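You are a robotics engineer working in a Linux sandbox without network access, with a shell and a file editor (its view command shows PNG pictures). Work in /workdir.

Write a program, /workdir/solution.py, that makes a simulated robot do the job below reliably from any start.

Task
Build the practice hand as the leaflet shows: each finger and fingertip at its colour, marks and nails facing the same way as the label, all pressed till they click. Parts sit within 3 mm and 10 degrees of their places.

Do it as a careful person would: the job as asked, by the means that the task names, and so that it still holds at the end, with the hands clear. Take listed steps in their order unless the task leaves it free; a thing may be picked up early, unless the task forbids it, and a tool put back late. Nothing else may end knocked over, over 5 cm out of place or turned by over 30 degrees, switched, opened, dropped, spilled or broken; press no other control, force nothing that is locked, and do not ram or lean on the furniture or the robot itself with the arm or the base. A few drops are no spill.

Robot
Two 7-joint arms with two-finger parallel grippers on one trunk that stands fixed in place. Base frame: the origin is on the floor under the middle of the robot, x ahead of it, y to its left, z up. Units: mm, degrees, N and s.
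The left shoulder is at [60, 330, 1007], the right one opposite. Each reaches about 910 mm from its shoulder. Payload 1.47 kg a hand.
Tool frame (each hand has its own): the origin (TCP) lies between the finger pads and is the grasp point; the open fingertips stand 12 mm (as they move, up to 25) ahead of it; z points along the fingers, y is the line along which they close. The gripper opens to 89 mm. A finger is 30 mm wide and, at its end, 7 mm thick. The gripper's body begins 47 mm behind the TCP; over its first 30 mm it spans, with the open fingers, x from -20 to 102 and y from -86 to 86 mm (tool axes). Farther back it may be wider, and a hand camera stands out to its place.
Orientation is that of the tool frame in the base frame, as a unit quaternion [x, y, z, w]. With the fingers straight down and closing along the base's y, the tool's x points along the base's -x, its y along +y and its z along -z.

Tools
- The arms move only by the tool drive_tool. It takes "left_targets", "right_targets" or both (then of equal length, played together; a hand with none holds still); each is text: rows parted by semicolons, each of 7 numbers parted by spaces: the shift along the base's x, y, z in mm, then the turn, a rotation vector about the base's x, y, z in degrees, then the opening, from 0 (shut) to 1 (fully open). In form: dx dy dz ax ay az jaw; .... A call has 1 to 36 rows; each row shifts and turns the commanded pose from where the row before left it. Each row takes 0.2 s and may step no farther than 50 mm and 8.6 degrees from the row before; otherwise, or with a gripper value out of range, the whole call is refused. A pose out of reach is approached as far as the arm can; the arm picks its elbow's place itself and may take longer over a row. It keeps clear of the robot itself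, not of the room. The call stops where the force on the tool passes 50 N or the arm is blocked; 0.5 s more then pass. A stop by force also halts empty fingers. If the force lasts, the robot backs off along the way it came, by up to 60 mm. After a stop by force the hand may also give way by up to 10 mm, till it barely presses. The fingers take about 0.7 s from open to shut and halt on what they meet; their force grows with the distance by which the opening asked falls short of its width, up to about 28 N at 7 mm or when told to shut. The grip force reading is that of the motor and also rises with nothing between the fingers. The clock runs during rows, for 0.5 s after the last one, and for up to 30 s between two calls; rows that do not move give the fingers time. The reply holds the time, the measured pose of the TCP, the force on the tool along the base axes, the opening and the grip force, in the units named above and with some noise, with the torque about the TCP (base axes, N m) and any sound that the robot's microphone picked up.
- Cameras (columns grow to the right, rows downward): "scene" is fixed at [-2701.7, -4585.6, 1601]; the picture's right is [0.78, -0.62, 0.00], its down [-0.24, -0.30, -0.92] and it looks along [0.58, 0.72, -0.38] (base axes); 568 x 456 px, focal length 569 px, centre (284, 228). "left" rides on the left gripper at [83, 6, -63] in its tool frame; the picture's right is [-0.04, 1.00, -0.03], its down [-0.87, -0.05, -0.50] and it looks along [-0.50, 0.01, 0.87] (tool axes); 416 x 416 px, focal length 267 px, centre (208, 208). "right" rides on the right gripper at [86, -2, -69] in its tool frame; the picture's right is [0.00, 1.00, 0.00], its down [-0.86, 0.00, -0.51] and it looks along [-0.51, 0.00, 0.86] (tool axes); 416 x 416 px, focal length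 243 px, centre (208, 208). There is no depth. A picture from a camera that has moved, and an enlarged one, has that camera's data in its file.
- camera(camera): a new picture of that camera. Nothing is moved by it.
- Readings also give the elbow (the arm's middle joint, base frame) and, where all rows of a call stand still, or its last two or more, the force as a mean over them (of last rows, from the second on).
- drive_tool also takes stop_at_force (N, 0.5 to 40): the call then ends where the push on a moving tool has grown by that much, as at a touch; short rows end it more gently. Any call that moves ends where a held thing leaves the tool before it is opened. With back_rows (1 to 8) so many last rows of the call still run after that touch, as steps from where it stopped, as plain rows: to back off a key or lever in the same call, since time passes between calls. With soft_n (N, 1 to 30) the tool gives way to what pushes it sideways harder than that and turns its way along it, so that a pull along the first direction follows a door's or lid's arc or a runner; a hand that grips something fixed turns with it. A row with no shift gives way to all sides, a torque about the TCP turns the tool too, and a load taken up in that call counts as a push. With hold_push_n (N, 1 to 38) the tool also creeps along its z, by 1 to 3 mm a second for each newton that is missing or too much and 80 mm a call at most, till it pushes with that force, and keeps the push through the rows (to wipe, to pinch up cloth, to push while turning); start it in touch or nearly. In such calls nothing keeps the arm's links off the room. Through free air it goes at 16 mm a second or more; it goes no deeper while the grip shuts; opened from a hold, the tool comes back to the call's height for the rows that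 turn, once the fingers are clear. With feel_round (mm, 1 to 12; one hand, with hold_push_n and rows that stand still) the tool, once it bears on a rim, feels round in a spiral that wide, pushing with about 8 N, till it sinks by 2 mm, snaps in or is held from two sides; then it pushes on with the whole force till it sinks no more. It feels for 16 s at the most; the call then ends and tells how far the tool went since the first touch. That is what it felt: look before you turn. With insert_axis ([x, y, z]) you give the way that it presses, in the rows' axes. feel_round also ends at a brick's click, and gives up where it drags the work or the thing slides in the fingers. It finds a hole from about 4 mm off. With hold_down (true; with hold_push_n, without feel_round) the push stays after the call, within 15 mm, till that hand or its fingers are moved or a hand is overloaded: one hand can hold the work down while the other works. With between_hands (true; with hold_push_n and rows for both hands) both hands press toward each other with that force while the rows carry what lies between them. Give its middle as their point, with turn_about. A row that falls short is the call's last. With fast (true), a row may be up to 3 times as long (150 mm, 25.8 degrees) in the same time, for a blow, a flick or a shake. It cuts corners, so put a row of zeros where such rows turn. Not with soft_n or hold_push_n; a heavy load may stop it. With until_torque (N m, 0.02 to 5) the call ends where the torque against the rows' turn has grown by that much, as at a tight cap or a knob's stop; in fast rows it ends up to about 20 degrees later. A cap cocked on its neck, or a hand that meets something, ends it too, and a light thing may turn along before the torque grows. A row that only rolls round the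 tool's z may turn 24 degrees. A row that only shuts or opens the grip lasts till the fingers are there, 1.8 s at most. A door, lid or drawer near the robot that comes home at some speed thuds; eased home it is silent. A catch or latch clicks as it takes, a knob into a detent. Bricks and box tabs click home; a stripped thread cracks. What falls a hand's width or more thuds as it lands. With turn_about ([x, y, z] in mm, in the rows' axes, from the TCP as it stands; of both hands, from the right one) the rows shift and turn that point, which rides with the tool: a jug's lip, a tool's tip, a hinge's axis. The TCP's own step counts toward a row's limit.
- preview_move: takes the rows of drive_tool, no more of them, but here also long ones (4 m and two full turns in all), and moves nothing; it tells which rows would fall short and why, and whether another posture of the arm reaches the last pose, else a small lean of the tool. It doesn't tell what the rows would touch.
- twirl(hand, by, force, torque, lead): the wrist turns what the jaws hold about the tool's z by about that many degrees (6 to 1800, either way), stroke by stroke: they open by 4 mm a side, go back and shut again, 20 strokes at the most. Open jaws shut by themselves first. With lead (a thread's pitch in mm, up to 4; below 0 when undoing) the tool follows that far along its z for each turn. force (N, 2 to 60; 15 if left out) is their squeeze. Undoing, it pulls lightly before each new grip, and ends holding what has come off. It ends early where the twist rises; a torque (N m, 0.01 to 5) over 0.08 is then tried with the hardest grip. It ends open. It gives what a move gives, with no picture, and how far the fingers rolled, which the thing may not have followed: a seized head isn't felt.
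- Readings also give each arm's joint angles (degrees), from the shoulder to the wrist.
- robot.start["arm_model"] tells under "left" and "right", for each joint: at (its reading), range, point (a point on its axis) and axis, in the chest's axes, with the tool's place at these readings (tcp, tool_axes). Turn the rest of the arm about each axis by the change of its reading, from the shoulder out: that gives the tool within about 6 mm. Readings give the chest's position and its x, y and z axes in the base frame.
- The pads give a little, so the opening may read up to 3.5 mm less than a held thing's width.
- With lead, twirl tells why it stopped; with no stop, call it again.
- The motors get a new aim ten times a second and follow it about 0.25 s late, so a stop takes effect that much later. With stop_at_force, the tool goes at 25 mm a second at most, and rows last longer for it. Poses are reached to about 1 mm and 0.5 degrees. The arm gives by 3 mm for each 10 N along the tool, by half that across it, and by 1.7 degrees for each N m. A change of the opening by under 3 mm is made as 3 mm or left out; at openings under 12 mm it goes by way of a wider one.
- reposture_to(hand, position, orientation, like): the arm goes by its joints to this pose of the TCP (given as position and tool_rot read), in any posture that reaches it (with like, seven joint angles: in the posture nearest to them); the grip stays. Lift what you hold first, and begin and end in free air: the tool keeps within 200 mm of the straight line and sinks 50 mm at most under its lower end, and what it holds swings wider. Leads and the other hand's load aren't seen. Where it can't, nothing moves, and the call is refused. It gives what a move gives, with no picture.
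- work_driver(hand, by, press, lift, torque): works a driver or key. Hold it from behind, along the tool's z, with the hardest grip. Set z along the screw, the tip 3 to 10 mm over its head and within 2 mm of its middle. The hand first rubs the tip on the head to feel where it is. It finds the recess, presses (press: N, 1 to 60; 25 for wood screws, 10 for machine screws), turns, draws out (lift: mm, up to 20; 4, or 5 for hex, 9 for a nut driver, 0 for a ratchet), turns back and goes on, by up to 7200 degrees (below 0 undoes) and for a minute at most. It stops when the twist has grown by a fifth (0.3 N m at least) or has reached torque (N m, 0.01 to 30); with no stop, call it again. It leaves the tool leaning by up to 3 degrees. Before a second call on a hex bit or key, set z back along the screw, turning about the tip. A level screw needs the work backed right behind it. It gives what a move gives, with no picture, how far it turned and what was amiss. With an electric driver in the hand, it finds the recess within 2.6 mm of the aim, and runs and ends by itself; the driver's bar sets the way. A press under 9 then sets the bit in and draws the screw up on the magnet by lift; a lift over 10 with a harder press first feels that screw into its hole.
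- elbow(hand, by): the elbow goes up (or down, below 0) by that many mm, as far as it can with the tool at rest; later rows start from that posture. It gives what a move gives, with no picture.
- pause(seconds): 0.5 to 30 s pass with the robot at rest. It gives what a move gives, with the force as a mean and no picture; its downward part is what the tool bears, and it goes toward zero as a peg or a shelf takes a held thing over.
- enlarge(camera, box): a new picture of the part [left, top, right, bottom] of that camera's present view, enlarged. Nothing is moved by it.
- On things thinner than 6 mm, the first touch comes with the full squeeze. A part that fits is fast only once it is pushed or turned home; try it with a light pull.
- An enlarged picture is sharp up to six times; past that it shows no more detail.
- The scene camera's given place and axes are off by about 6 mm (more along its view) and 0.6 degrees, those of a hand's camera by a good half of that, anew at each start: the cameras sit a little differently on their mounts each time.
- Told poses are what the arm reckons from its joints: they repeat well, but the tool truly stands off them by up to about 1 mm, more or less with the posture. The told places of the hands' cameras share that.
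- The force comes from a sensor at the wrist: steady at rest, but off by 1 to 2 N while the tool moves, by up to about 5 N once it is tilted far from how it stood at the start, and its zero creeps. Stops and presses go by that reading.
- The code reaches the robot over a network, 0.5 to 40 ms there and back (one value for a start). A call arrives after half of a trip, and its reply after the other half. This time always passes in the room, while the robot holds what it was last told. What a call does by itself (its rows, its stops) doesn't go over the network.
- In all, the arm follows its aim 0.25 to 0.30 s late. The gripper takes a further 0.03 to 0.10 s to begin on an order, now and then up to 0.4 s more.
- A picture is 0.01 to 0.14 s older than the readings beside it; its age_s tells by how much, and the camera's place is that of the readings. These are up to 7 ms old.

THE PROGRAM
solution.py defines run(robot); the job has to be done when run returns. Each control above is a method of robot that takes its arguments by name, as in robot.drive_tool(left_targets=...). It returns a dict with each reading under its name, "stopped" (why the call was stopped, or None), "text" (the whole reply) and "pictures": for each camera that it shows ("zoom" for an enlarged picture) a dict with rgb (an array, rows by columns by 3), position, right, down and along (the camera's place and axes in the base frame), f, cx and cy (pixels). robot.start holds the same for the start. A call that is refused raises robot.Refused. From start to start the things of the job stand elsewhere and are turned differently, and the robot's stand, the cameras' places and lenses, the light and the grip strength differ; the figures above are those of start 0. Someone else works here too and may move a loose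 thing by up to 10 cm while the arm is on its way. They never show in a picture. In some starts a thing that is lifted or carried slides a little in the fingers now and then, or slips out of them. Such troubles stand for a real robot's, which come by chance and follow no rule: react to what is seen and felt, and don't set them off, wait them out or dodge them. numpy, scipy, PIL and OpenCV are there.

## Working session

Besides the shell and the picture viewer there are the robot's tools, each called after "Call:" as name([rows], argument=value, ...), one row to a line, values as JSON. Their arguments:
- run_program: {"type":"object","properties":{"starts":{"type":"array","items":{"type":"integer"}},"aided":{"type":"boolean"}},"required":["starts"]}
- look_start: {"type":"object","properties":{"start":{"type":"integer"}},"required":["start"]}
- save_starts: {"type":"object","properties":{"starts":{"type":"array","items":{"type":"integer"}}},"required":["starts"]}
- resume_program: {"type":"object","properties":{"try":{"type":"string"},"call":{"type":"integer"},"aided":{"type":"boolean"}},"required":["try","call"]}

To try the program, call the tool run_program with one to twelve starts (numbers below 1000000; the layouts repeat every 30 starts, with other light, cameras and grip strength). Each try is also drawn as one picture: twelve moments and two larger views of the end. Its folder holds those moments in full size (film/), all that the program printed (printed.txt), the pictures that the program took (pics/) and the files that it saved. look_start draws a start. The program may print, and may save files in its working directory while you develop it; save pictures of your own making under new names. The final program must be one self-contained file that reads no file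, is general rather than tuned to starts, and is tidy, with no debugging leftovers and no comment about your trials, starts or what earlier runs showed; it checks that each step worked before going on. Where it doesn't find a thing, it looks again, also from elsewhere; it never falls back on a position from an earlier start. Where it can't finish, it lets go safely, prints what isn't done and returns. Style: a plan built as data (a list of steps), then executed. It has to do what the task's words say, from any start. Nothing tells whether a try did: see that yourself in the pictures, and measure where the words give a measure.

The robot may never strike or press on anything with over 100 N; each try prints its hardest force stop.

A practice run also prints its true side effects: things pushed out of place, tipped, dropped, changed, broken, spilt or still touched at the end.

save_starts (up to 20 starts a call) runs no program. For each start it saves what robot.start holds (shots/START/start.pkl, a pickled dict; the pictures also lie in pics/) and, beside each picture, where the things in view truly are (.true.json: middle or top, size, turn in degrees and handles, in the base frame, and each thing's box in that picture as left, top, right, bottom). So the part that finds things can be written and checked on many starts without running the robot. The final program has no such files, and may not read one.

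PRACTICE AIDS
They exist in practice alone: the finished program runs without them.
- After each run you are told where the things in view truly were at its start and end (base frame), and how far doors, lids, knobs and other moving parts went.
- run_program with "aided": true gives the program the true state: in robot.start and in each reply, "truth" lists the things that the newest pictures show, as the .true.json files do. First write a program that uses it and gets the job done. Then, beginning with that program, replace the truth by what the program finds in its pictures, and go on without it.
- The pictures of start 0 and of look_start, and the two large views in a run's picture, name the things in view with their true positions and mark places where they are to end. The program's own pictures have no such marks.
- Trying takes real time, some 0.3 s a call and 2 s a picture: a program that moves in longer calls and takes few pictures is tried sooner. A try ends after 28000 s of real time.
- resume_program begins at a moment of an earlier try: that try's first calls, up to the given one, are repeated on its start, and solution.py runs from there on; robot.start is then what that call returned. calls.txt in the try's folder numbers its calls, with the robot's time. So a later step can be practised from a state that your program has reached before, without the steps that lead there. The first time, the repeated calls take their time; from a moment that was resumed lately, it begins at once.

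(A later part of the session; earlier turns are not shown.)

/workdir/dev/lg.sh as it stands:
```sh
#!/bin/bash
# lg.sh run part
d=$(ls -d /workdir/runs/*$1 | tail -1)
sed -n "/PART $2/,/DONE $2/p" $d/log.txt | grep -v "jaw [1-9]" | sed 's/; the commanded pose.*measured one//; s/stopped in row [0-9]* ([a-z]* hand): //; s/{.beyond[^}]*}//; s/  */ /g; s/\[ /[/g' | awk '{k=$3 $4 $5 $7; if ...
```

Call:
run_program(starts=[79,96,120,121,122,123,124,125,126,127,128,129], aided=true)

```text
start 79: the program ran to its end; ended at 1677 s after 691 calls; force stops 1, the hardest at 50 N; side effects: none; picture: runs/039_start79/film.png
truly, at the start (base frame, mm): practice hand stand middle [720.0, 101.0, 777.0], turned -83.0 degrees; plastic palm middle [748.0, 227.0, 816.0], turned 167.0 degrees; plastic thumb middle [633.0, -317.0, 763.0], turned -98.0 degrees; plastic index finger middle [764.0, -17.0, 766.0], turned 48.0 degrees; plastic long finger middle [710.0, -215.0, 801.0], turned 86.0 degrees; plastic ring finger middle [708.0, -65.0, 798.0], turned 91.0 degrees; plastic little finger middle [680.0, -169.0, 768.0], turned 164.0 degrees; red fingertip middle [635.0, -177.0, 768.0], turned -115.0 degrees; yellow fingertip middle [681.0, -84.0, 768.0], turned 168.0 degrees; teal fingertip middle [595.0, -77.0, 768.0], turned -119.0 degrees; purple fingertip middle [597.0, -208.0, 768.0], turned 178.0 degrees; pink fingertip middle [669.0, -31.0, 768.0], turned 62.0 degrees; pink parts board middle [669.0, -116.0, 763.0], turned -89.0 degrees
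truly, at the end (base frame, mm): practice hand stand middle [684.0, 123.0, 777.0], turned -79.0 degrees; plastic palm middle [682.0, 138.0, 834.0], turned -79.0 degrees; plastic thumb middle [672.0, 189.0, 861.0], turned -83.0 degrees; plastic index finger middle [678.0, 157.0, 913.0], turned -80.0 degrees; plastic long finger middle [682.0, 134.0, 918.0], turned -82.0 degrees; plastic ring finger middle [687.0, 112.0, 915.0], turned -80.0 degrees; plastic little finger middle [691.0, 89.0, 908.0], turned -79.0 degrees; red fingertip middle [672.0, 189.0, 898.0], turned -81.0 degrees; yellow fingertip middle [678.0, 157.0, 958.0], turned -78.0 degrees; teal fingertip middle [682.0, 135.0, 967.0], turned -80.0 degrees; purple fingertip middle [686.0, 112.0, 962.0], turned -80.0 degrees; pink fingertip middle [690.0, 89.0, 946.0], turned -79.0 degrees
truly, parts that move: acetone pump slides from 0 (shut) to 8 (open) mm: -0 at the start, -0 to -0 on the way, -0 at the end
pink finger: there was no room to take it
real 1954s cpu 263s 289MB

start 96: the program ran to its end; ended at 1238 s after 510 calls; force stops 0; side effects: none; picture: runs/039_start96/film.png
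truly, at the start (base frame, mm): practice hand stand middle [641.0, 114.0, 782.0], turned 87.0 degrees; plastic palm middle [625.0, 392.0, 781.0], turned -133.0 degrees; plastic thumb middle [535.0, -113.0, 773.0], turned -83.0 degrees; plastic index finger middle [692.0, -9.0, 774.0], turned -10.0 degrees; plastic long finger middle [634.0, -68.0, 805.0], turned -85.0 degrees; plastic ring finger middle [654.0, -110.0, 803.0], turned 77.0 degrees; plastic little finger middle [646.0, -210.0, 796.0], turned -86.0 degrees; red fingertip middle [547.0, -233.0, 773.0], turned -63.0 degrees; yellow fingertip middle [593.0, -154.0, 773.0], turned -118.0 degrees; teal fingertip middle [586.0, -16.0, 782.0], turned -79.0 degrees; purple fingertip middle [557.0, -66.0, 773.0], turned -160.0 degrees; pink fingertip middle [611.0, -188.0, 773.0], turned -125.0 degrees; pink parts board middle [614.0, -107.0, 768.0], turned -94.0 degrees
truly, at the end (base frame, mm): practice hand stand middle [641.0, 114.0, 782.0], turned 86.0 degrees; plastic palm middle [640.0, 98.0, 839.0], turned 86.0 degrees; plastic thumb middle [637.0, 47.0, 867.0], turned 86.0 degrees; plastic index finger middle [639.0, 79.0, 919.0], turned 86.0 degrees; plastic long finger middle [641.0, 102.0, 923.0], turned 86.0 degrees; plastic ring finger middle [642.0, 125.0, 921.0], turned 86.0 degrees; plastic little finger middle [644.0, 148.0, 913.0], turned 84.0 degrees; red fingertip middle [637.0, 47.0, 903.0], turned 84.0 degrees; yellow fingertip middle [640.0, 79.0, 963.0], turned 86.0 degrees; teal fingertip middle [641.0, 102.0, 972.0], turned 86.0 degrees; purple fingertip middle [643.0, 125.0, 967.0], turned 87.0 degrees; pink fingertip middle [644.0, 148.0, 952.0], turned 86.0 degrees
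real 1653s cpu 202s 261MB

start 120: the program ran to its end; ended at 1616 s after 670 calls; force stops 0; side effects: none; picture: runs/039_start120/film.png
truly, at the start (base frame, mm): practice hand stand middle [629.0, 219.0, 780.0], turned 90.0 degrees; plastic palm middle [688.0, 431.0, 779.0], turned -30.0 degrees; plastic thumb middle [564.0, 17.0, 771.0], turned -12.0 degrees; plastic index finger middle [645.0, 23.0, 771.0], turned -11.0 degrees; plastic long finger middle [658.0, -174.0, 803.0], turned -78.0 degrees; plastic ring finger middle [673.0, -19.0, 801.0], turned -80.0 degrees; plastic little finger middle [636.0, -43.0, 771.0], turned 144.0 degrees; red fingertip middle [599.0, -85.0, 780.0], turned 99.0 degrees; yellow fingertip middle [607.0, 4.0, 771.0], turned 18.0 degrees; teal fingertip middle [566.0, -137.0, 771.0], turned -15.0 degrees; purple fingertip middle [587.0, -102.0, 771.0], turned 153.0 degrees; pink fingertip middle [576.0, -47.0, 780.0], turned 83.0 degrees; pink parts board middle [636.0, -71.0, 766.0], turned -88.0 degrees
truly, at the end (base frame, mm): practice hand stand middle [630.0, 214.0, 780.0], turned 96.0 degrees; plastic palm middle [632.0, 199.0, 837.0], turned 96.0 degrees; plastic thumb middle [637.0, 148.0, 864.0], turned 96.0 degrees; plastic index finger middle [634.0, 180.0, 916.0], turned 96.0 degrees; plastic long finger middle [632.0, 203.0, 921.0], turned 97.0 degrees; plastic ring finger middle [629.0, 226.0, 918.0], turned 95.0 degrees; plastic little finger middle [627.0, 249.0, 911.0], turned 97.0 degrees; red fingertip middle [638.0, 148.0, 901.0], turned 96.0 degrees; yellow fingertip middle [634.0, 180.0, 961.0], turned 95.0 degrees; teal fingertip middle [632.0, 203.0, 970.0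], turned 96.0 degrees; purple fingertip middle [630.0, 226.0, 965.0], turned 96.0 degrees; pink fingertip middle [627.0, 249.0, 950.0], turned 96.0 degrees
yellow finger: there was no room to take it
purple tip: the pads met something on their way down
real 1923s cpu 275s 290MB

start 121: the program ran to its end; ended at 1545 s after 654 calls; force stops 0; side effects: none; picture: runs/039_start121/film.png
truly, at the start (base frame, mm): practice hand stand middle [607.0, 75.0, 785.0], turned -157.0 degrees; plastic palm middle [572.0, 364.0, 784.0], turned -26.0 degrees; plastic thumb middle [515.0, -56.0, 776.0], turned 49.0 degrees; plastic index finger middle [657.0, -77.0, 776.0], turned -9.0 degrees; plastic long finger middle [643.0, -268.0, 809.0], turned -85.0 degrees; plastic ring finger middle [630.0, -119.0, 806.0], turned -92.0 degrees; plastic little finger middle [664.0, -154.0, 776.0], turned -151.0 degrees; red fingertip middle [583.0, -125.0, 776.0], turned 158.0 degrees; yellow fingertip middle [577.0, -291.0, 776.0], turned -130.0 degrees; teal fingertip middle [608.0, -264.0, 776.0], turned 124.0 degrees; purple fingertip middle [594.0, -85.0, 776.0], turned -1.0 degrees; pink fingertip middle [475.0, -227.0, 770.0], turned -177.0 degrees; pink parts board middle [594.0, -172.0, 771.0], turned -85.0 degrees; grey parts board middle [619.0, 306.0, 771.0], turned -87.0 degrees; gel brush middle [731.0, -47.0, 766.0], turned -89.0 degrees
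truly, at the end (base frame, mm): practice hand stand middle [608.0, 75.0, 785.0], turned -157.0 degrees; plastic palm middle [622.0, 81.0, 842.0], turned -157.0 degrees; plastic thumb middle [669.0, 101.0, 869.0], turned -156.0 degrees; plastic index finger middle [639.0, 89.0, 921.0], turned -156.0 degrees; plastic long finger middle [618.0, 80.0, 926.0], turned -155.0 degrees; plastic ring finger middle [597.0, 71.0, 923.0], turned -158.0 degrees; plastic little finger middle [576.0, 62.0, 916.0], turned -157.0 degrees; red fingertip middle [669.0, 102.0, 906.0], turned -157.0 degrees; yellow fingertip middle [639.0, 89.0, 966.0], turned -155.0 degrees; teal fingertip middle [618.0, 80.0, 975.0], turned -157.0 degrees; purple fingertip middle [597.0, 71.0, 970.0], turned -157.0 degrees; pink fingertip middle [576.0, 62.0, 955.0], turned -156.0 degrees; practice hand leaflet middle [580.0, 650.0, 894.0], turned -90.0 degrees
truly, parts that move: acetone pump slides from 0 (shut) to 8 (open) mm: -0 at the start, -0 to -0 on the way, -0 at the end
real 1882s cpu 247s 287MB

start 122: the program ran to its end; ended at 1344 s after 557 calls; force stops 0; side effects: none; picture: runs/039_start122/film.png
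truly, at the start (base frame, mm): practice hand stand middle [635.0, 9.0, 792.0], turned -111.0 degrees; plastic palm middle [665.0, 180.0, 831.0], turned 109.0 degrees; plastic index finger middle [687.0, -157.0, 812.0], turned 87.0 degrees; plastic long finger middle [690.0, -107.0, 816.0], turned 87.0 degrees; plastic ring finger middle [678.0, -307.0, 814.0], turned -88.0 degrees; plastic little finger middle [684.0, -207.0, 806.0], turned -93.0 degrees; red fingertip middle [609.0, -170.0, 793.0], turned 93.0 degrees; yellow fingertip middle [662.0, -383.0, 777.0], turned -84.0 degrees; teal fingertip middle [566.0, -182.0, 783.0], turned -65.0 degrees; purple fingertip middle [573.0, -256.0, 783.0], turned -164.0 degrees; pink fingertip middle [575.0, -126.0, 783.0], turned -146.0 degrees; pink parts board middle [644.0, -205.0, 779.0], turned -93.0 degrees; grey parts board middle [691.0, 202.0, 778.0], turned -78.0 degrees
truly, at the end (base frame, mm): practice hand stand middle [635.0, 10.0, 792.0], turned -111.0 degrees; plastic palm middle [640.0, 24.0, 849.0], turned -111.0 degrees; plastic thumb middle [659.0, 72.0, 877.0], turned -112.0 degrees; plastic index finger middle [647.0, 42.0, 929.0], turned -111.0 degrees; plastic long finger middle [639.0, 20.0, 933.0], turned -110.0 degrees; plastic ring finger middle [631.0, -1.0, 931.0], turned -112.0 degrees; plastic little finger middle [623.0, -23.0, 923.0], turned -114.0 degrees; red fingertip middle [658.0, 73.0, 913.0], turned -112.0 degrees; yellow fingertip middle [647.0, 42.0, 973.0], turned -112.0 degrees; teal fingertip middle [638.0, 21.0, 982.0], turned -111.0 degrees; purple fingertip middle [630.0, -1.0, 977.0], turned -111.0 degrees; pink fingertip middle [622.0, -23.0, 962.0], turned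 -111.0 degrees
truly, parts that move: acetone pump slides from 0 (shut) to 8 (open) mm: -0 at the start, -0 to -0 on the way, -0 at the end
yellow tip: the yellow tip is no longer in the grip
red tip: the pads met something on their way down
real 1724s cpu 210s 261MB

start 123: the program ran to its end; ended at 1126 s after 480 calls; force stops 0; side effects: none; picture: runs/039_start123/film.png
truly, at the start (base frame, mm): practice hand stand middle [614.0, -6.0, 786.0], turned 80.0 degrees; plastic palm middle [656.0, 244.0, 786.0], turned -128.0 degrees; plastic thumb middle [596.0, -294.0, 778.0], turned -15.0 degrees; plastic index finger middle [713.0, -154.0, 777.0], turned 83.0 degrees; plastic long finger middle [600.0, -356.0, 810.0], turned 80.0 degrees; plastic ring finger middle [647.0, -214.0, 808.0], turned -114.0 degrees; plastic little finger middle [708.0, -271.0, 772.0], turned -101.0 degrees; red fingertip middle [562.0, -207.0, 787.0], turned -78.0 degrees; yellow fingertip middle [484.0, -369.0, 771.0], turned -122.0 degrees; teal fingertip middle [565.0, -145.0, 777.0], turned -75.0 degrees; purple fingertip middle [518.0, -200.0, 777.0], turned -117.0 degrees; pink fingertip middle [544.0, -253.0, 777.0], turned -120.0 degrees; pink parts board middle [593.0, -249.0, 773.0], turned -108.0 degrees; grey parts board middle [669.0, 173.0, 772.0], turned -78.0 degrees
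truly, at the end (base frame, mm): practice hand stand middle [614.0, -6.0, 786.0], turned 79.0 degrees; plastic palm middle [611.0, -22.0, 843.0], turned 79.0 degrees; plastic thumb middle [602.0, -72.0, 871.0], turned 81.0 degrees; plastic index finger middle [608.0, -40.0, 923.0], turned 80.0 degrees; plastic long finger middle [612.0, -18.0, 927.0], turned 79.0 degrees; plastic ring finger middle [616.0, 5.0, 925.0], turned 79.0 degrees; plastic little finger middle [621.0, 27.0, 917.0], turned 78.0 degrees; red fingertip middle [602.0, -73.0, 907.0], turned 81.0 degrees; yellow fingertip middle [608.0, -40.0, 967.0], turned 81.0 degrees; teal fingertip middle [612.0, -18.0, 976.0], turned 80.0 degrees; purple fingertip middle [617.0, 5.0, 971.0], turned 79.0 degrees; pink fingertip middle [621.0, 27.0, 956.0], turned 81.0 degrees
real 1559s cpu 192s 255MB

start 124: the program ran to its end; ended at 1352 s after 573 calls; force stops 0; side effects: none; picture: runs/039_start124/film.png
truly, at the start (base frame, mm): practice hand stand middle [541.0, 75.0, 791.0], turned 48.0 degrees; plastic palm middle [763.0, 304.0, 785.0], turned -152.0 degrees; plastic thumb middle [565.0, -275.0, 782.0], turned 113.0 degrees; plastic index finger middle [580.0, -129.0, 809.0], turned -96.0 degrees; plastic long finger middle [622.0, -103.0, 815.0], turned 60.0 degrees; plastic ring finger middle [505.0, -261.0, 811.0], turned -115.0 degrees; plastic little finger middle [607.0, -196.0, 782.0], turned 137.0 degrees; red fingertip middle [564.0, -32.0, 782.0], turned -142.0 degrees; yellow fingertip middle [528.0, -148.0, 782.0], turned 114.0 degrees; teal fingertip middle [469.0, -236.0, 782.0], turned 24.0 degrees; purple fingertip middle [486.0, -178.0, 791.0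], turned 73.0 degrees; pink fingertip middle [513.0, -63.0, 782.0], turned -171.0 degrees; pink parts board middle [538.0, -172.0, 777.0], turned -119.0 degrees; grey parts board middle [644.0, 306.0, 777.0], turned -99.0 degrees; gel brush middle [726.0, -61.0, 772.0], turned -107.0 degrees; cotton pad middle [700.0, -346.0, 771.0], its own corners [[671.0, -315.0, 770.0], [669.0, -366.0, 770.0], [729.0, -377.0, 770.0], [731.0, -326.0, 770.0]], 100% lying open
truly, at the end (base frame, mm): practice hand stand middle [551.0, 77.0, 791.0], turned 41.0 degrees; plastic palm middle [539.0, 66.0, 848.0], turned 41.0 degrees; plastic thumb middle [500.0, 33.0, 875.0], turned 41.0 degrees; plastic index finger middle [525.0, 54.0, 927.0], turned 42.0 degrees; plastic long finger middle [542.0, 69.0, 932.0], turned 42.0 degrees; plastic ring finger middle [560.0, 84.0, 929.0], turned 43.0 degrees; plastic little finger middle [577.0, 99.0, 922.0], turned 41.0 degrees; red fingertip middle [500.0, 32.0, 912.0], turned 41.0 degrees; yellow fingertip middle [525.0, 53.0, 972.0], turned 41.0 degrees; teal fingertip middle [543.0, 69.0, 980.0], turned 41.0 degrees; purple fingertip middle [560.0, 85.0, 976.0], turned 45.0 degrees; pink fingertip middle [577.0, 99.0, 960.0], turned 41.0 degrees
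palm: the stand has moved
real 1731s cpu 234s 270MB

start 125: the program ran to its end; ended at 1415 s after 583 calls; force stops 0; side effects: none; picture: runs/039_start125/film.png
truly, at the start (base frame, mm): practice hand stand middle [609.0, 174.0, 782.0], turned -156.0 degrees; plastic palm middle [643.0, 391.0, 781.0], turned 110.0 degrees; plastic thumb middle [528.0, -130.0, 773.0], turned -31.0 degrees; plastic index finger middle [691.0, -51.0, 773.0], turned -139.0 degrees; plastic long finger middle [613.0, -258.0, 806.0], turned 82.0 degrees; plastic ring finger middle [648.0, -113.0, 803.0], turned 80.0 degrees; plastic little finger middle [684.0, -139.0, 773.0], turned -18.0 degrees; red fingertip middle [546.0, -204.0, 782.0], turned 88.0 degrees; yellow fingertip middle [507.0, -202.0, 773.0], turned -131.0 degrees; teal fingertip middle [617.0, -81.0, 773.0], turned -137.0 degrees; purple fingertip middle [573.0, -67.0, 782.0], turned -113.0 degrees; pink fingertip middle [572.0, -159.0, 773.0], turned 84.0 degrees; pink parts board middle [598.0, -152.0, 768.0], turned -104.0 degrees; gel brush middle [739.0, 48.0, 763.0], turned -99.0 degrees; cotton pad middle [808.0, -182.0, 762.0], its own corners [[780.0, -151.0, 762.0], [777.0, -201.0, 762.0], [836.0, -214.0, 762.0], [840.0, -163.0, 762.0]], 100% lying open
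truly, at the end (base frame, mm): practice hand stand middle [609.0, 174.0, 782.0], turned -157.0 degrees; plastic palm middle [624.0, 181.0, 839.0], turned -157.0 degrees; plastic thumb middle [671.0, 201.0, 866.0], turned -157.0 degrees; plastic index finger middle [641.0, 188.0, 918.0], turned -159.0 degrees; plastic long finger middle [620.0, 179.0, 923.0], turned -156.0 degrees; plastic ring finger middle [599.0, 170.0, 920.0], turned -156.0 degrees; plastic little finger middle [578.0, 161.0, 913.0], turned -156.0 degrees; red fingertip middle [671.0, 201.0, 903.0], turned -157.0 degrees; yellow fingertip middle [641.0, 188.0, 962.0], turned -155.0 degrees; teal fingertip middle [620.0, 179.0, 972.0], turned -156.0 degrees; purple fingertip middle [598.0, 170.0, 967.0], turned -156.0 degrees; pink fingertip middle [578.0, 161.0, 951.0], turned -156.0 degrees
truly, parts that move: acetone pump slides from 0 (shut) to 8 (open) mm: -0 at the start, -0 to -0 on the way, -0 at the end
red finger: it would not go in
red finger: it has shifted in the grip
pink finger: the pads met something on their way down
real 1787s cpu 227s 259MB

start 126: the program ran to its end; ended at 1229 s after 512 calls; force stops 0; side effects: none; picture: runs/039_start126/film.png
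truly, at the start (base frame, mm): practice hand stand middle [641.0, 114.0, 782.0], turned 87.0 degrees; plastic palm middle [625.0, 392.0, 781.0], turned -133.0 degrees; plastic thumb middle [535.0, -113.0, 773.0], turned -83.0 degrees; plastic index finger middle [692.0, -9.0, 774.0], turned -10.0 degrees; plastic long finger middle [634.0, -68.0, 805.0], turned -85.0 degrees; plastic ring finger middle [654.0, -110.0, 803.0], turned 77.0 degrees; plastic little finger middle [646.0, -210.0, 796.0], turned -86.0 degrees; red fingertip middle [547.0, -233.0, 773.0], turned -63.0 degrees; yellow fingertip middle [593.0, -154.0, 773.0], turned -118.0 degrees; teal fingertip middle [586.0, -16.0, 782.0], turned -79.0 degrees; purple fingertip middle [557.0, -66.0, 773.0], turned -160.0 degrees; pink fingertip middle [611.0, -188.0, 773.0], turned -125.0 degrees; grey parts board middle [631.0, 311.0, 768.0], turned -70.0 degrees; pink parts board middle [614.0, -107.0, 768.0], turned -94.0 degrees
truly, at the end (base frame, mm): practice hand stand middle [641.0, 113.0, 782.0], turned 87.0 degrees; plastic palm middle [640.0, 98.0, 839.0], turned 87.0 degrees; plastic thumb middle [637.0, 47.0, 867.0], turned 88.0 degrees; plastic index finger middle [639.0, 79.0, 919.0], turned 86.0 degrees; plastic long finger middle [640.0, 102.0, 923.0], turned 87.0 degrees; plastic ring finger middle [642.0, 125.0, 921.0], turned 87.0 degrees; plastic little finger middle [643.0, 148.0, 913.0], turned 85.0 degrees; red fingertip middle [637.0, 46.0, 903.0], turned 87.0 degrees; yellow fingertip middle [639.0, 79.0, 963.0], turned 86.0 degrees; teal fingertip middle [641.0, 102.0, 972.0], turned 87.0 degrees; purple fingertip middle [642.0, 125.0, 967.0], turned 87.0 degrees; pink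 fingertip middle [643.0, 148.0, 952.0], turned 86.0 degrees
red tip: it has shifted in the grip
real 1607s cpu 188s 259MB

start 127: the program ran to its end; ended at 1645 s after 690 calls; force stops 0; side effects: none; picture: runs/039_start127/film.png
truly, at the start (base frame, mm): practice hand stand middle [618.0, 196.0, 781.0], turned -68.0 degrees; plastic palm middle [530.0, 466.0, 781.0], turned -148.0 degrees; plastic thumb middle [717.0, -146.0, 773.0], turned -29.0 degrees; plastic index finger middle [674.0, 91.0, 773.0], turned -166.0 degrees; plastic long finger middle [688.0, -120.0, 805.0], turned -79.0 degrees; plastic ring finger middle [660.0, 27.0, 803.0], turned -79.0 degrees; plastic little finger middle [669.0, -22.0, 795.0], turned 101.0 degrees; red fingertip middle [609.0, 24.0, 772.0], turned 146.0 degrees; yellow fingertip middle [637.0, -107.0, 772.0], turned -124.0 degrees; teal fingertip middle [548.0, 40.0, 772.0], turned 163.0 degrees; purple fingertip middle [568.0, -8.0, 772.0], turned 121.0 degrees; pink fingertip middle [570.0, -116.0, 772.0], turned 128.0 degrees; grey parts board middle [556.0, 407.0, 767.0], turned -69.0 degrees; practice nail middle [667.0, 442.0, 770.0], turned -91.0 degrees; gel brush middle [721.0, 141.0, 763.0], turned -85.0 degrees; pink parts board middle [630.0, -30.0, 768.0], turned -79.0 degrees
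truly, at the end (base frame, mm): practice hand stand middle [619.0, 198.0, 781.0], turned -66.0 degrees; plastic palm middle [612.0, 212.0, 839.0], turned -66.0 degrees; plastic thumb middle [592.0, 259.0, 866.0], turned -67.0 degrees; plastic index finger middle [605.0, 230.0, 918.0], turned -68.0 degrees; plastic long finger middle [614.0, 209.0, 923.0], turned -68.0 degrees; plastic ring finger middle [623.0, 187.0, 920.0], turned -64.0 degrees; plastic little finger middle [632.0, 166.0, 913.0], turned -65.0 degrees; red fingertip middle [591.0, 259.0, 902.0], turned -66.0 degrees; yellow fingertip middle [604.0, 230.0, 962.0], turned -67.0 degrees; teal fingertip middle [614.0, 208.0, 971.0], turned -65.0 degrees; purple fingertip middle [623.0, 187.0, 966.0], turned -65.0 degrees; pink fingertip middle [632.0, 166.0, 951.0], turned -66.0 degrees; grey parts board middle [556.0, 407.0, 768.0], turned -69.0 degrees
truly, parts that move: acetone pump slides from 0 (shut) to 8 (open) mm: -0 at the start, -0 to -0 on the way, -0 at the end
red finger: the red finger is no longer in the grip
pink finger: the pink finger is no longer in the grip
red tip: it has shifted in the grip
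red tip: there was no room to take it
real 1999s cpu 273s 268MB

start 128: the program ran to its end; ended at 1195 s after 492 calls; force stops 1, the hardest at 62 N; side effects: ph long tip on the floor; picture: runs/039_start128/film.png
truly, at the start (base frame, mm): practice hand stand middle [682.0, 114.0, 776.0], turned 84.0 degrees; plastic palm middle [650.0, 353.0, 776.0], turned -20.0 degrees; plastic thumb middle [740.0, -50.0, 762.0], turned -32.0 degrees; plastic index finger middle [748.0, -5.0, 762.0], turned -97.0 degrees; plastic long finger middle [717.0, -240.0, 800.0], turned -75.0 degrees; plastic ring finger middle [679.0, -95.0, 797.0], turned 105.0 degrees; plastic little finger middle [663.0, -167.0, 768.0], turned -167.0 degrees; red fingertip middle [581.0, -101.0, 767.0], turned 63.0 degrees; yellow fingertip middle [546.0, -251.0, 761.0], turned -178.0 degrees; teal fingertip middle [571.0, -75.0, 767.0], turned -103.0 degrees; purple fingertip middle [584.0, -191.0, 767.0], turned 119.0 degrees; pink fingertip middle [609.0, -179.0, 776.0], turned 81.0 degrees; pink parts board middle [653.0, -154.0, 762.0], turned -75.0 degrees; grey parts board middle [662.0, 291.0, 762.0], turned -91.0 degrees
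truly, at the end (base frame, mm): practice hand stand middle [685.0, 110.0, 776.0], turned 86.0 degrees; plastic palm middle [684.0, 94.0, 833.0], turned 86.0 degrees; plastic thumb middle [681.0, 43.0, 861.0], turned 90.0 degrees; plastic index finger middle [683.0, 75.0, 913.0], turned 87.0 degrees; plastic long finger middle [685.0, 98.0, 917.0], turned 86.0 degrees; plastic ring finger middle [686.0, 121.0, 915.0], turned 86.0 degrees; plastic little finger middle [688.0, 144.0, 907.0], turned 86.0 degrees; red fingertip middle [581.0, -101.0, 767.0], turned 64.0 degrees; teal fingertip middle [795.0, 134.0, 1.0], turned 13.0 degrees; purple fingertip middle [584.0, -191.0, 767.0], turned 118.0 degrees; pink fingertip middle [609.0, -179.0, 776.0], turned 81.0 degrees
truly, parts that move: acetone pump slides from 0 (shut) to 8 (open) mm: -0 at the start, -0 to -0 on the way, -0 at the end
teal tip: it has shifted in the grip
Stopped: the teal tip is nowhere to be seen. Not done: fit part teal tip, fit part yellow tip, fit part red tip, fit part pink tip, fit part purple tip, put stand back, inspect
real 1460s cpu 177s 254MB

start 129: the program ran to its end; ended at 1337 s after 575 calls; force stops 0; side effects: none; picture: runs/039_start129/film.png
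truly, at the start (base frame, mm): practice hand stand middle [529.0, 186.0, 784.0], turned -31.0 degrees; plastic palm middle [488.0, 408.0, 782.0], turned -41.0 degrees; plastic thumb middle [551.0, -21.0, 776.0], turned -73.0 degrees; plastic index finger middle [657.0, 62.0, 804.0], turned -97.0 degrees; plastic long finger middle [632.0, -137.0, 808.0], turned -97.0 degrees; plastic ring finger middle [651.0, 12.0, 806.0], turned -97.0 degrees; plastic little finger middle [672.0, -64.0, 776.0], turned 154.0 degrees; red fingertip middle [531.0, -103.0, 775.0], turned 55.0 degrees; yellow fingertip middle [559.0, 82.0, 775.0], turned -148.0 degrees; teal fingertip middle [620.0, 28.0, 775.0], turned -55.0 degrees; purple fingertip middle [535.0, -69.0, 785.0], turned -116.0 degrees; pink fingertip middle [507.0, -52.0, 770.0], turned -14.0 degrees; pink parts board middle [605.0, -33.0, 771.0], turned -97.0 degrees; cotton pad middle [795.0, -154.0, 765.0], its own corners [[757.0, -135.0, 764.0], [772.0, -183.0, 764.0], [832.0, -174.0, 764.0], [817.0, -125.0, 764.0]], 100% lying open; cotton pad middle [788.0, -85.0, 765.0], its own corners [[755.0, -60.0, 764.0], [761.0, -109.0, 764.0], [822.0, -111.0, 764.0], [816.0, -61.0, 764.0]], 100% lying open
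truly, at the end (base frame, mm): practice hand stand middle [529.0, 186.0, 784.0], turned -31.0 degrees; plastic palm middle [516.0, 194.0, 841.0], turned -32.0 degrees; plastic thumb middle [472.0, 221.0, 869.0], turned -31.0 degrees; plastic index finger middle [500.0, 204.0, 921.0], turned -31.0 degrees; plastic long finger middle [519.0, 192.0, 925.0], turned -30.0 degrees; plastic ring finger middle [539.0, 180.0, 923.0], turned -30.0 degrees; plastic little finger middle [558.0, 168.0, 915.0], turned -31.0 degrees; red fingertip middle [472.0, 221.0, 905.0], turned -32.0 degrees; yellow fingertip middle [500.0, 204.0, 965.0], turned -30.0 degrees; teal fingertip middle [519.0, 192.0, 974.0], turned -32.0 degrees; purple fingertip middle [540.0, 179.0, 970.0], turned -30.0 degrees; pink fingertip middle [559.0, 168.0, 954.0], turned -30.0 degrees; grey parts board middle [575.0, 389.0, 770.0], turned -85.0 degrees
pink tip: it has shifted in the grip
purple tip: the purple tip is no longer in the grip
real 1724s cpu 223s 266MB
```

```bash
cd /workdir && wc -l src/*.py && dev/lg.sh 039_start128 "teal tip" | head -120
```

```text
   216 src/a_geom.py
    62 src/b_views.py
    92 src/c_shapes.py
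   113 src/c_things.py
    79 src/d_render.py
   138 src/e_fit.py
    89 src/f_calib.py
   141 src/g_find.py
   242 src/h_scene.py
    74 src/i_room.py
   247 src/j_plan.py
   111 src/k_arms.py
   185 src/l_look.py
   359 src/m_build.py
  2148 total
771 c322 PART teal tip
771 c322 grip right w35 lean 35 twist 51 padend [1.6 9.6 17.5] total 24.7
785 c326 see v70 teal tip 0.82 d[0.1 0.6 0.3] r[0.4 -0.2 -0.1] err[0 0 -2]
793 c329 feel -2.0 off [0.8 0.4 -2. ] F [0.4 -0.5 0.1]
796 c331 jaw 0 -> 25.3 F [0.3 -0.4 2.2]
796 c332 inhand v71 0.43 d[-2.8 0.6 3.6] r[10.6 12.1 -11. ] err[3 0 -1]
800 c334 next spot [610.2 18.7 759.8] z[-87 -50 0] yaw-60 lean 28 twist 80 cam high
804 c336 inhand v72 0.52 d[-2.1 -1.5 2.3] r[-6.4 10.6 -1.4] err[1 1 0]
804 c336 SETBACK it has shifted in the grip
806 c337 next None [588.2 -79.4 765.4] z[-98 22 -1] yaw-112 lean 34 twist 51 cam high
814 c339 feel 65.5 off [2.4 1.5 65.5] F [-1. -2.2 0.7]
816 c341 ! ['heard: thud, thud']
817 c341 grip left w17 lean 57 twist -15 padend [-0.2 0. 4.1] total 6.0
834 c346 see v73 teal tip -0.37 REJECTED d[4.2 1.6 -2.4] r[0.8 -5.9 -0.3] err[-205 -126 831]
836 c348 REPOSTURE [28 23 -1 101 49 52 -61] got [28 24 -1 101 49 52 -60] [554.0, -47.4, 924.2] 
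838 c349 REPOSTURE [31 29 0 83 0 68 -15] got [30 29 0 83 0 68 -15] [584.7, 17.6, 936.7] 
855 c358 see v77 stand 0.73 d[-0.6 -0.9 1. ] r[-0. -0. 0.4] 
855 c358 see v77 teal tip -0.44 REJECTED d[-0.8 -0.8 0.1] r[-3. 2.2 2.6] err[-209 -124 830]
855 c358 see v77 teal tip -0.42 REJECTED d[3.7 4.8 11. ] r[68.3 -68.4 -73.4] err[-208 -123 814]
855 c358 see v77 teal tip -0.44 REJECTED d[-0.8 -0.8 0.1] r[-3. 2.2 2.6] err[-209 -124 830]
855 c358 HUNT teal tip [586.5 10.2 830.9]
870 c364 see v80 teal tip -0.37 REJECTED d[1. -0.1 -0.2] r[-0.2 -2.7 -5. ] err[-208 -124 830]
870 c364 see v80 teal tip -0.35 REJECTED d[7.3 -6.1 18.6] r[19.7 -79.8 -65.4] err[-213 -118 824]
870 c364 see v80 teal tip -0.37 REJECTED d[1. -0.1 -0.2] r[-0.2 -2.7 -5. ] err[-208 -124 830]
890 c372 see v84 stand 0.73 d[0.1 0.3 -0.2] r[0. -0. -0.] 
890 c372 see v84 teal tip -0.41 REJECTED d[1.3 -1.4 0.1] r[-4.3 -3. -5.5] err[-208 -124 830]
890 c372 see v84 teal tip -0.41 REJECTED d[11.5 -3.9 13.8] r[35.6 -81.6 -80.2] err[-207 -122 825]
890 c372 see v84 teal tip -0.41 REJECTED d[1.3 -1.4 0.1] r[-4.3 -3. -5.5] err[-208 -124 830]
903 c378 see v87 teal tip -0.42 REJECTED d[0. -0.8 0.2] r[-2.5 -0.4 1.9] err[-209 -124 830]
903 c378 see v87 teal tip -0.37 REJECTED d[1.4 -2. 13.5] r[1.6 -100. -70. ] err[-203 -120 815]
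903 c378 see v87 teal tip -0.42 REJECTED d[0. -0.8 0.2] r[-2.5 -0.4 1.9] err[-209 -124 830]
917 c384 see v90 teal tip -0.33 REJECTED d[0.1 -0.5 0.6] r[-4.2 3.6 -49.9] err[-208 -123 831]
917 c384 see v90 teal tip -0.39 REJECTED d[12. -6.9 6.7] r[-8.9 -61.7 -31.6] err[-209 -125 827]
917 c384 see v90 teal tip -0.33 REJECTED d[0.1 -0.5 0.6] r[-4.2 3.6 -49.9] err[-208 -123 831]
929 c390 see v93 teal tip -0.35 REJECTED d[4.2 0.7 -0. ] r[7.1 -15.3 3.9] err[-210 -125 830]
929 c390 see v93 teal tip -0.04 REJECTED d[-0.9 -32.6 13.1] r[-47.3 24.9 -8.5] err[-224 -132 844]
929 c390 see v93 teal tip -0.35 REJECTED d[4.2 0.7 -0. ] r[7.1 -15.3 3.9] err[-210 -125 830]
942 c396 see v96 teal tip 0.00 REJECTED d[0. 0. 0.] r[0. -0. 0.] err[-209 -124 830]
942 c396 see v96 teal tip 0.00 REJECTED d[6.5 11.5 6.3] r[45.5 -19.1 -12.2] err[-209 -124 830]
942 c396 see v96 teal tip 0.00 REJECTED d[0. 0. 0.] r[0. -0. 0.] err[-209 -124 830]
949 c398 REPOSTURE [-18 -3 0 88 0 94 -19] got [-17 -2 -1 88 0 95 -19] [487.3, -472.6, 1159.2] 
967 c405 see v99 teal tip -0.30 REJECTED d[0.1 0. -0.2] r[-0.7 0.2 -0.4] err[-208 -124 830]
967 c405 see v99 teal tip -0.07 REJECTED d[7.6 -13.2 8.4] r[-46.5 -28.4 -16.8] err[-208 -123 832]
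967 c405 see v99 teal tip -0.30 REJECTED d[0.1 0. -0.2] r[-0.7 0.2 -0.4] err[-208 -124 830]
983 c411 REPOSTURE [50 35 -26 82 -2 62 25] got [49 34 -24 82 -3 62 25] [633.8, 51.4, 922.7] 
984 c412 REPOSTURE [25 31 0 65 0 84 18] got [25 31 0 65 0 84 18] [622.2, 68.9, 1028.3] 
988 c414 see v102 teal tip 0.00 REJECTED d[0. 0. 0.] r[0. -0. 0.] err[-209 -124 830]
988 c414 see v102 teal tip 0.00 REJECTED d[-6.1 -4.7 1.7] r[-16. 20.7 -0.9] err[-209 -124 830]
988 c414 see v102 teal tip 0.00 REJECTED d[0. 0. 0.] r[0. -0. 0.] err[-209 -124 830]
988 c415 REPOSTURE [17 5 -2 114 21 42 1] got [20 5 -5 114 22 41 1] [602.5, 144.5, 990.6] 
990 c416 REPOSTURE [14 14 0 92 0 74 19] got [16 14 -2 92 1 74 19] [591.5, 199.8, 1012.3] 
1009 c423 see v105 teal tip -0.06 REJECTED d[0. 0. 0.] r[0. -0. 0.] err[-209 -124 830]
1009 c423 see v105 teal tip 0.00 REJECTED d[-15.8 -6.5 13.4] r[32.5 76.2 75.9] err[-209 -124 830]
1009 c423 see v105 teal tip -0.06 REJECTED d[0. 0. 0.] r[0. -0. 0.] err[-209 -124 830]
1009 c424 REPOSTURE [4 16 13 117 14 25 3] got [3 16 14 117 14 25 3] [628.0, -145.4, 901.4] 
1012 c425 REPOSTURE [14 20 0 96 0 64 17] got [14 20 1 96 0 64 17] [608.8, -192.0, 937.1] 
1032 c432 see v108 teal tip 0.00 REJECTED d[0. 0. 0.] r[0. -0. 0.] err[-209 -124 830]
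1032 c432 see v108 teal tip 0.00 REJECTED d[12.3 -8.4 7.9] r[-37.9 -43.5 12.3] err[-208 -124 830]
1032 c432 see v108 teal tip 0.00 REJECTED d[0. 0. 0.] r[0. -0. 0.] err[-209 -124 830]
1048 c438 see v111 teal tip 0.00 REJECTED d[0. 0. 0.] r[0. -0. 0.] err[-209 -124 830]
1048 c438 see v111 teal tip 0.00 REJECTED d[5.9 1.2 1.1] r[14.1 -15.1 -58.7] err[-209 -124 830]
1048 c438 see v111 teal tip 0.00 REJECTED d[0. 0. 0.] r[0. -0. 0.] err[-209 -124 830]
1066 c445 see v114 teal tip 0.00 REJECTED d[0. 0. 0.] r[0. -0. 0.] err[-209 -124 830]
1066 c445 see v114 teal tip 0.00 REJECTED d[8.6 7.4 4.3] r[37.8 -16.9 -46.4] err[-209 -124 830]
1066 c445 see v114 teal tip 0.00 REJECTED d[0. 0. 0.] r[0. -0. 0.] err[-209 -124 830]
1080 c451 see v117 teal tip 0.00 REJECTED d[0. 0. 0.] r[0. -0. 0.] err[-209 -124 830]
1080 c451 see v117 teal tip 0.00 REJECTED d[0.5 13. 6.1] r[48.4 4.5 -13.6] err[-209 -124 830]
1080 c451 see v117 teal tip 0.00 REJECTED d[0. 0. 0.] r[0. -0. 0.] err[-209 -124 830]
1093 c457 REPOSTURE [-2 -26 -16 131 12 46 -95] got [-1 -26 -17 131 12 46 -94] [501.1, 448.4, 1097.2] 
1095 c458 REPOSTURE [-17 -6 0 112 0 74 -82] got [-16 -6 -1 112 0 74 -82] [490.5, 461.4, 1038.2] 
1101 c460 see v120 teal tip 0.00 REJECTED d[0. 0. 0.] r[0. -0. 0.] err[-209 -124 830]
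1101 c460 see v120 teal tip 0.00 REJECTED d[0.3 5.7 1. ] r[19.1 0.3 -8.3] err[-209 -124 830]
1101 c460 see v120 teal tip 0.00 REJECTED d[0. 0. 0.] r[0. -0. 0.] err[-209 -124 830]
1118 c466 see v123 teal tip 0.00 REJECTED d[0. 0. 0.] r[0. -0. 0.] err[-209 -124 830]
1118 c466 see v123 teal tip 0.00 REJECTED d[-0.4 9. 2.7] r[30.9 6.3 -16. ] err[-209 -124 830]
1118 c466 see v123 teal tip 0.00 REJECTED d[0. 0. 0.] r[0. -0. 0.] err[-209 -124 830]
1138 c473 see v126 teal tip 0.00 REJECTED d[0. 0. 0.] r[0. -0. 0.] err[-209 -124 830]
1138 c473 see v126 teal tip 0.00 REJECTED d[-0.2 -3.6 0.3] r[-11.7 0.8 2.2] err[-209 -124 830]
1138 c473 see v126 teal tip 0.00 REJECTED d[0. 0. 0.] r[0. -0. 0.] err[-209 -124 830]
1152 c479 see v129 teal tip 0.00 REJECTED d[0. 0. 0.] r[0. -0. 0.] err[-209 -124 830]
1152 c479 see v129 teal tip 0.00 REJECTED d[-6. 3.6 1.6] r[-0.1 26.1 -60.8] err[-209 -124 830]
1152 c479 see v129 teal tip 0.00 REJECTED d[0. 0. 0.] r[0. -0. 0.] err[-209 -124 830]
1163 c483 STOP None the force on the tool passed its limit at 62 N (the readings are from after the stop); the commanded pose is now the me
1166 c483 push None the force on the tool passed its limit at 62 N (the readings are from after the stop) moved [6.6 -24.7 -14.4] 81.3deg F [4.3 -2.3 -7.1] op 88.8
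1166 c483 SETBACK the left arm did not get there (the force on the tool passed its limit at 62 N (the readings are from after the stop))
1172 c484 SETBACK the left arm did not get there (None)
1189 c491 see v133 teal tip 0.00 REJECTED d[0. 0. 0.] r[0. -0. 0.] err[-209 -124 830]
1189 c491 see v133 teal tip 0.00 REJECTED d[-1.3 -4.2 0.5] r[-14.4 2.9 -13. ] err[-209 -124 830]
1189 c491 see v133 teal tip 0.00 REJECTED d[0. 0. 0.] r[0. -0. 0.] err[-209 -124 830]
```

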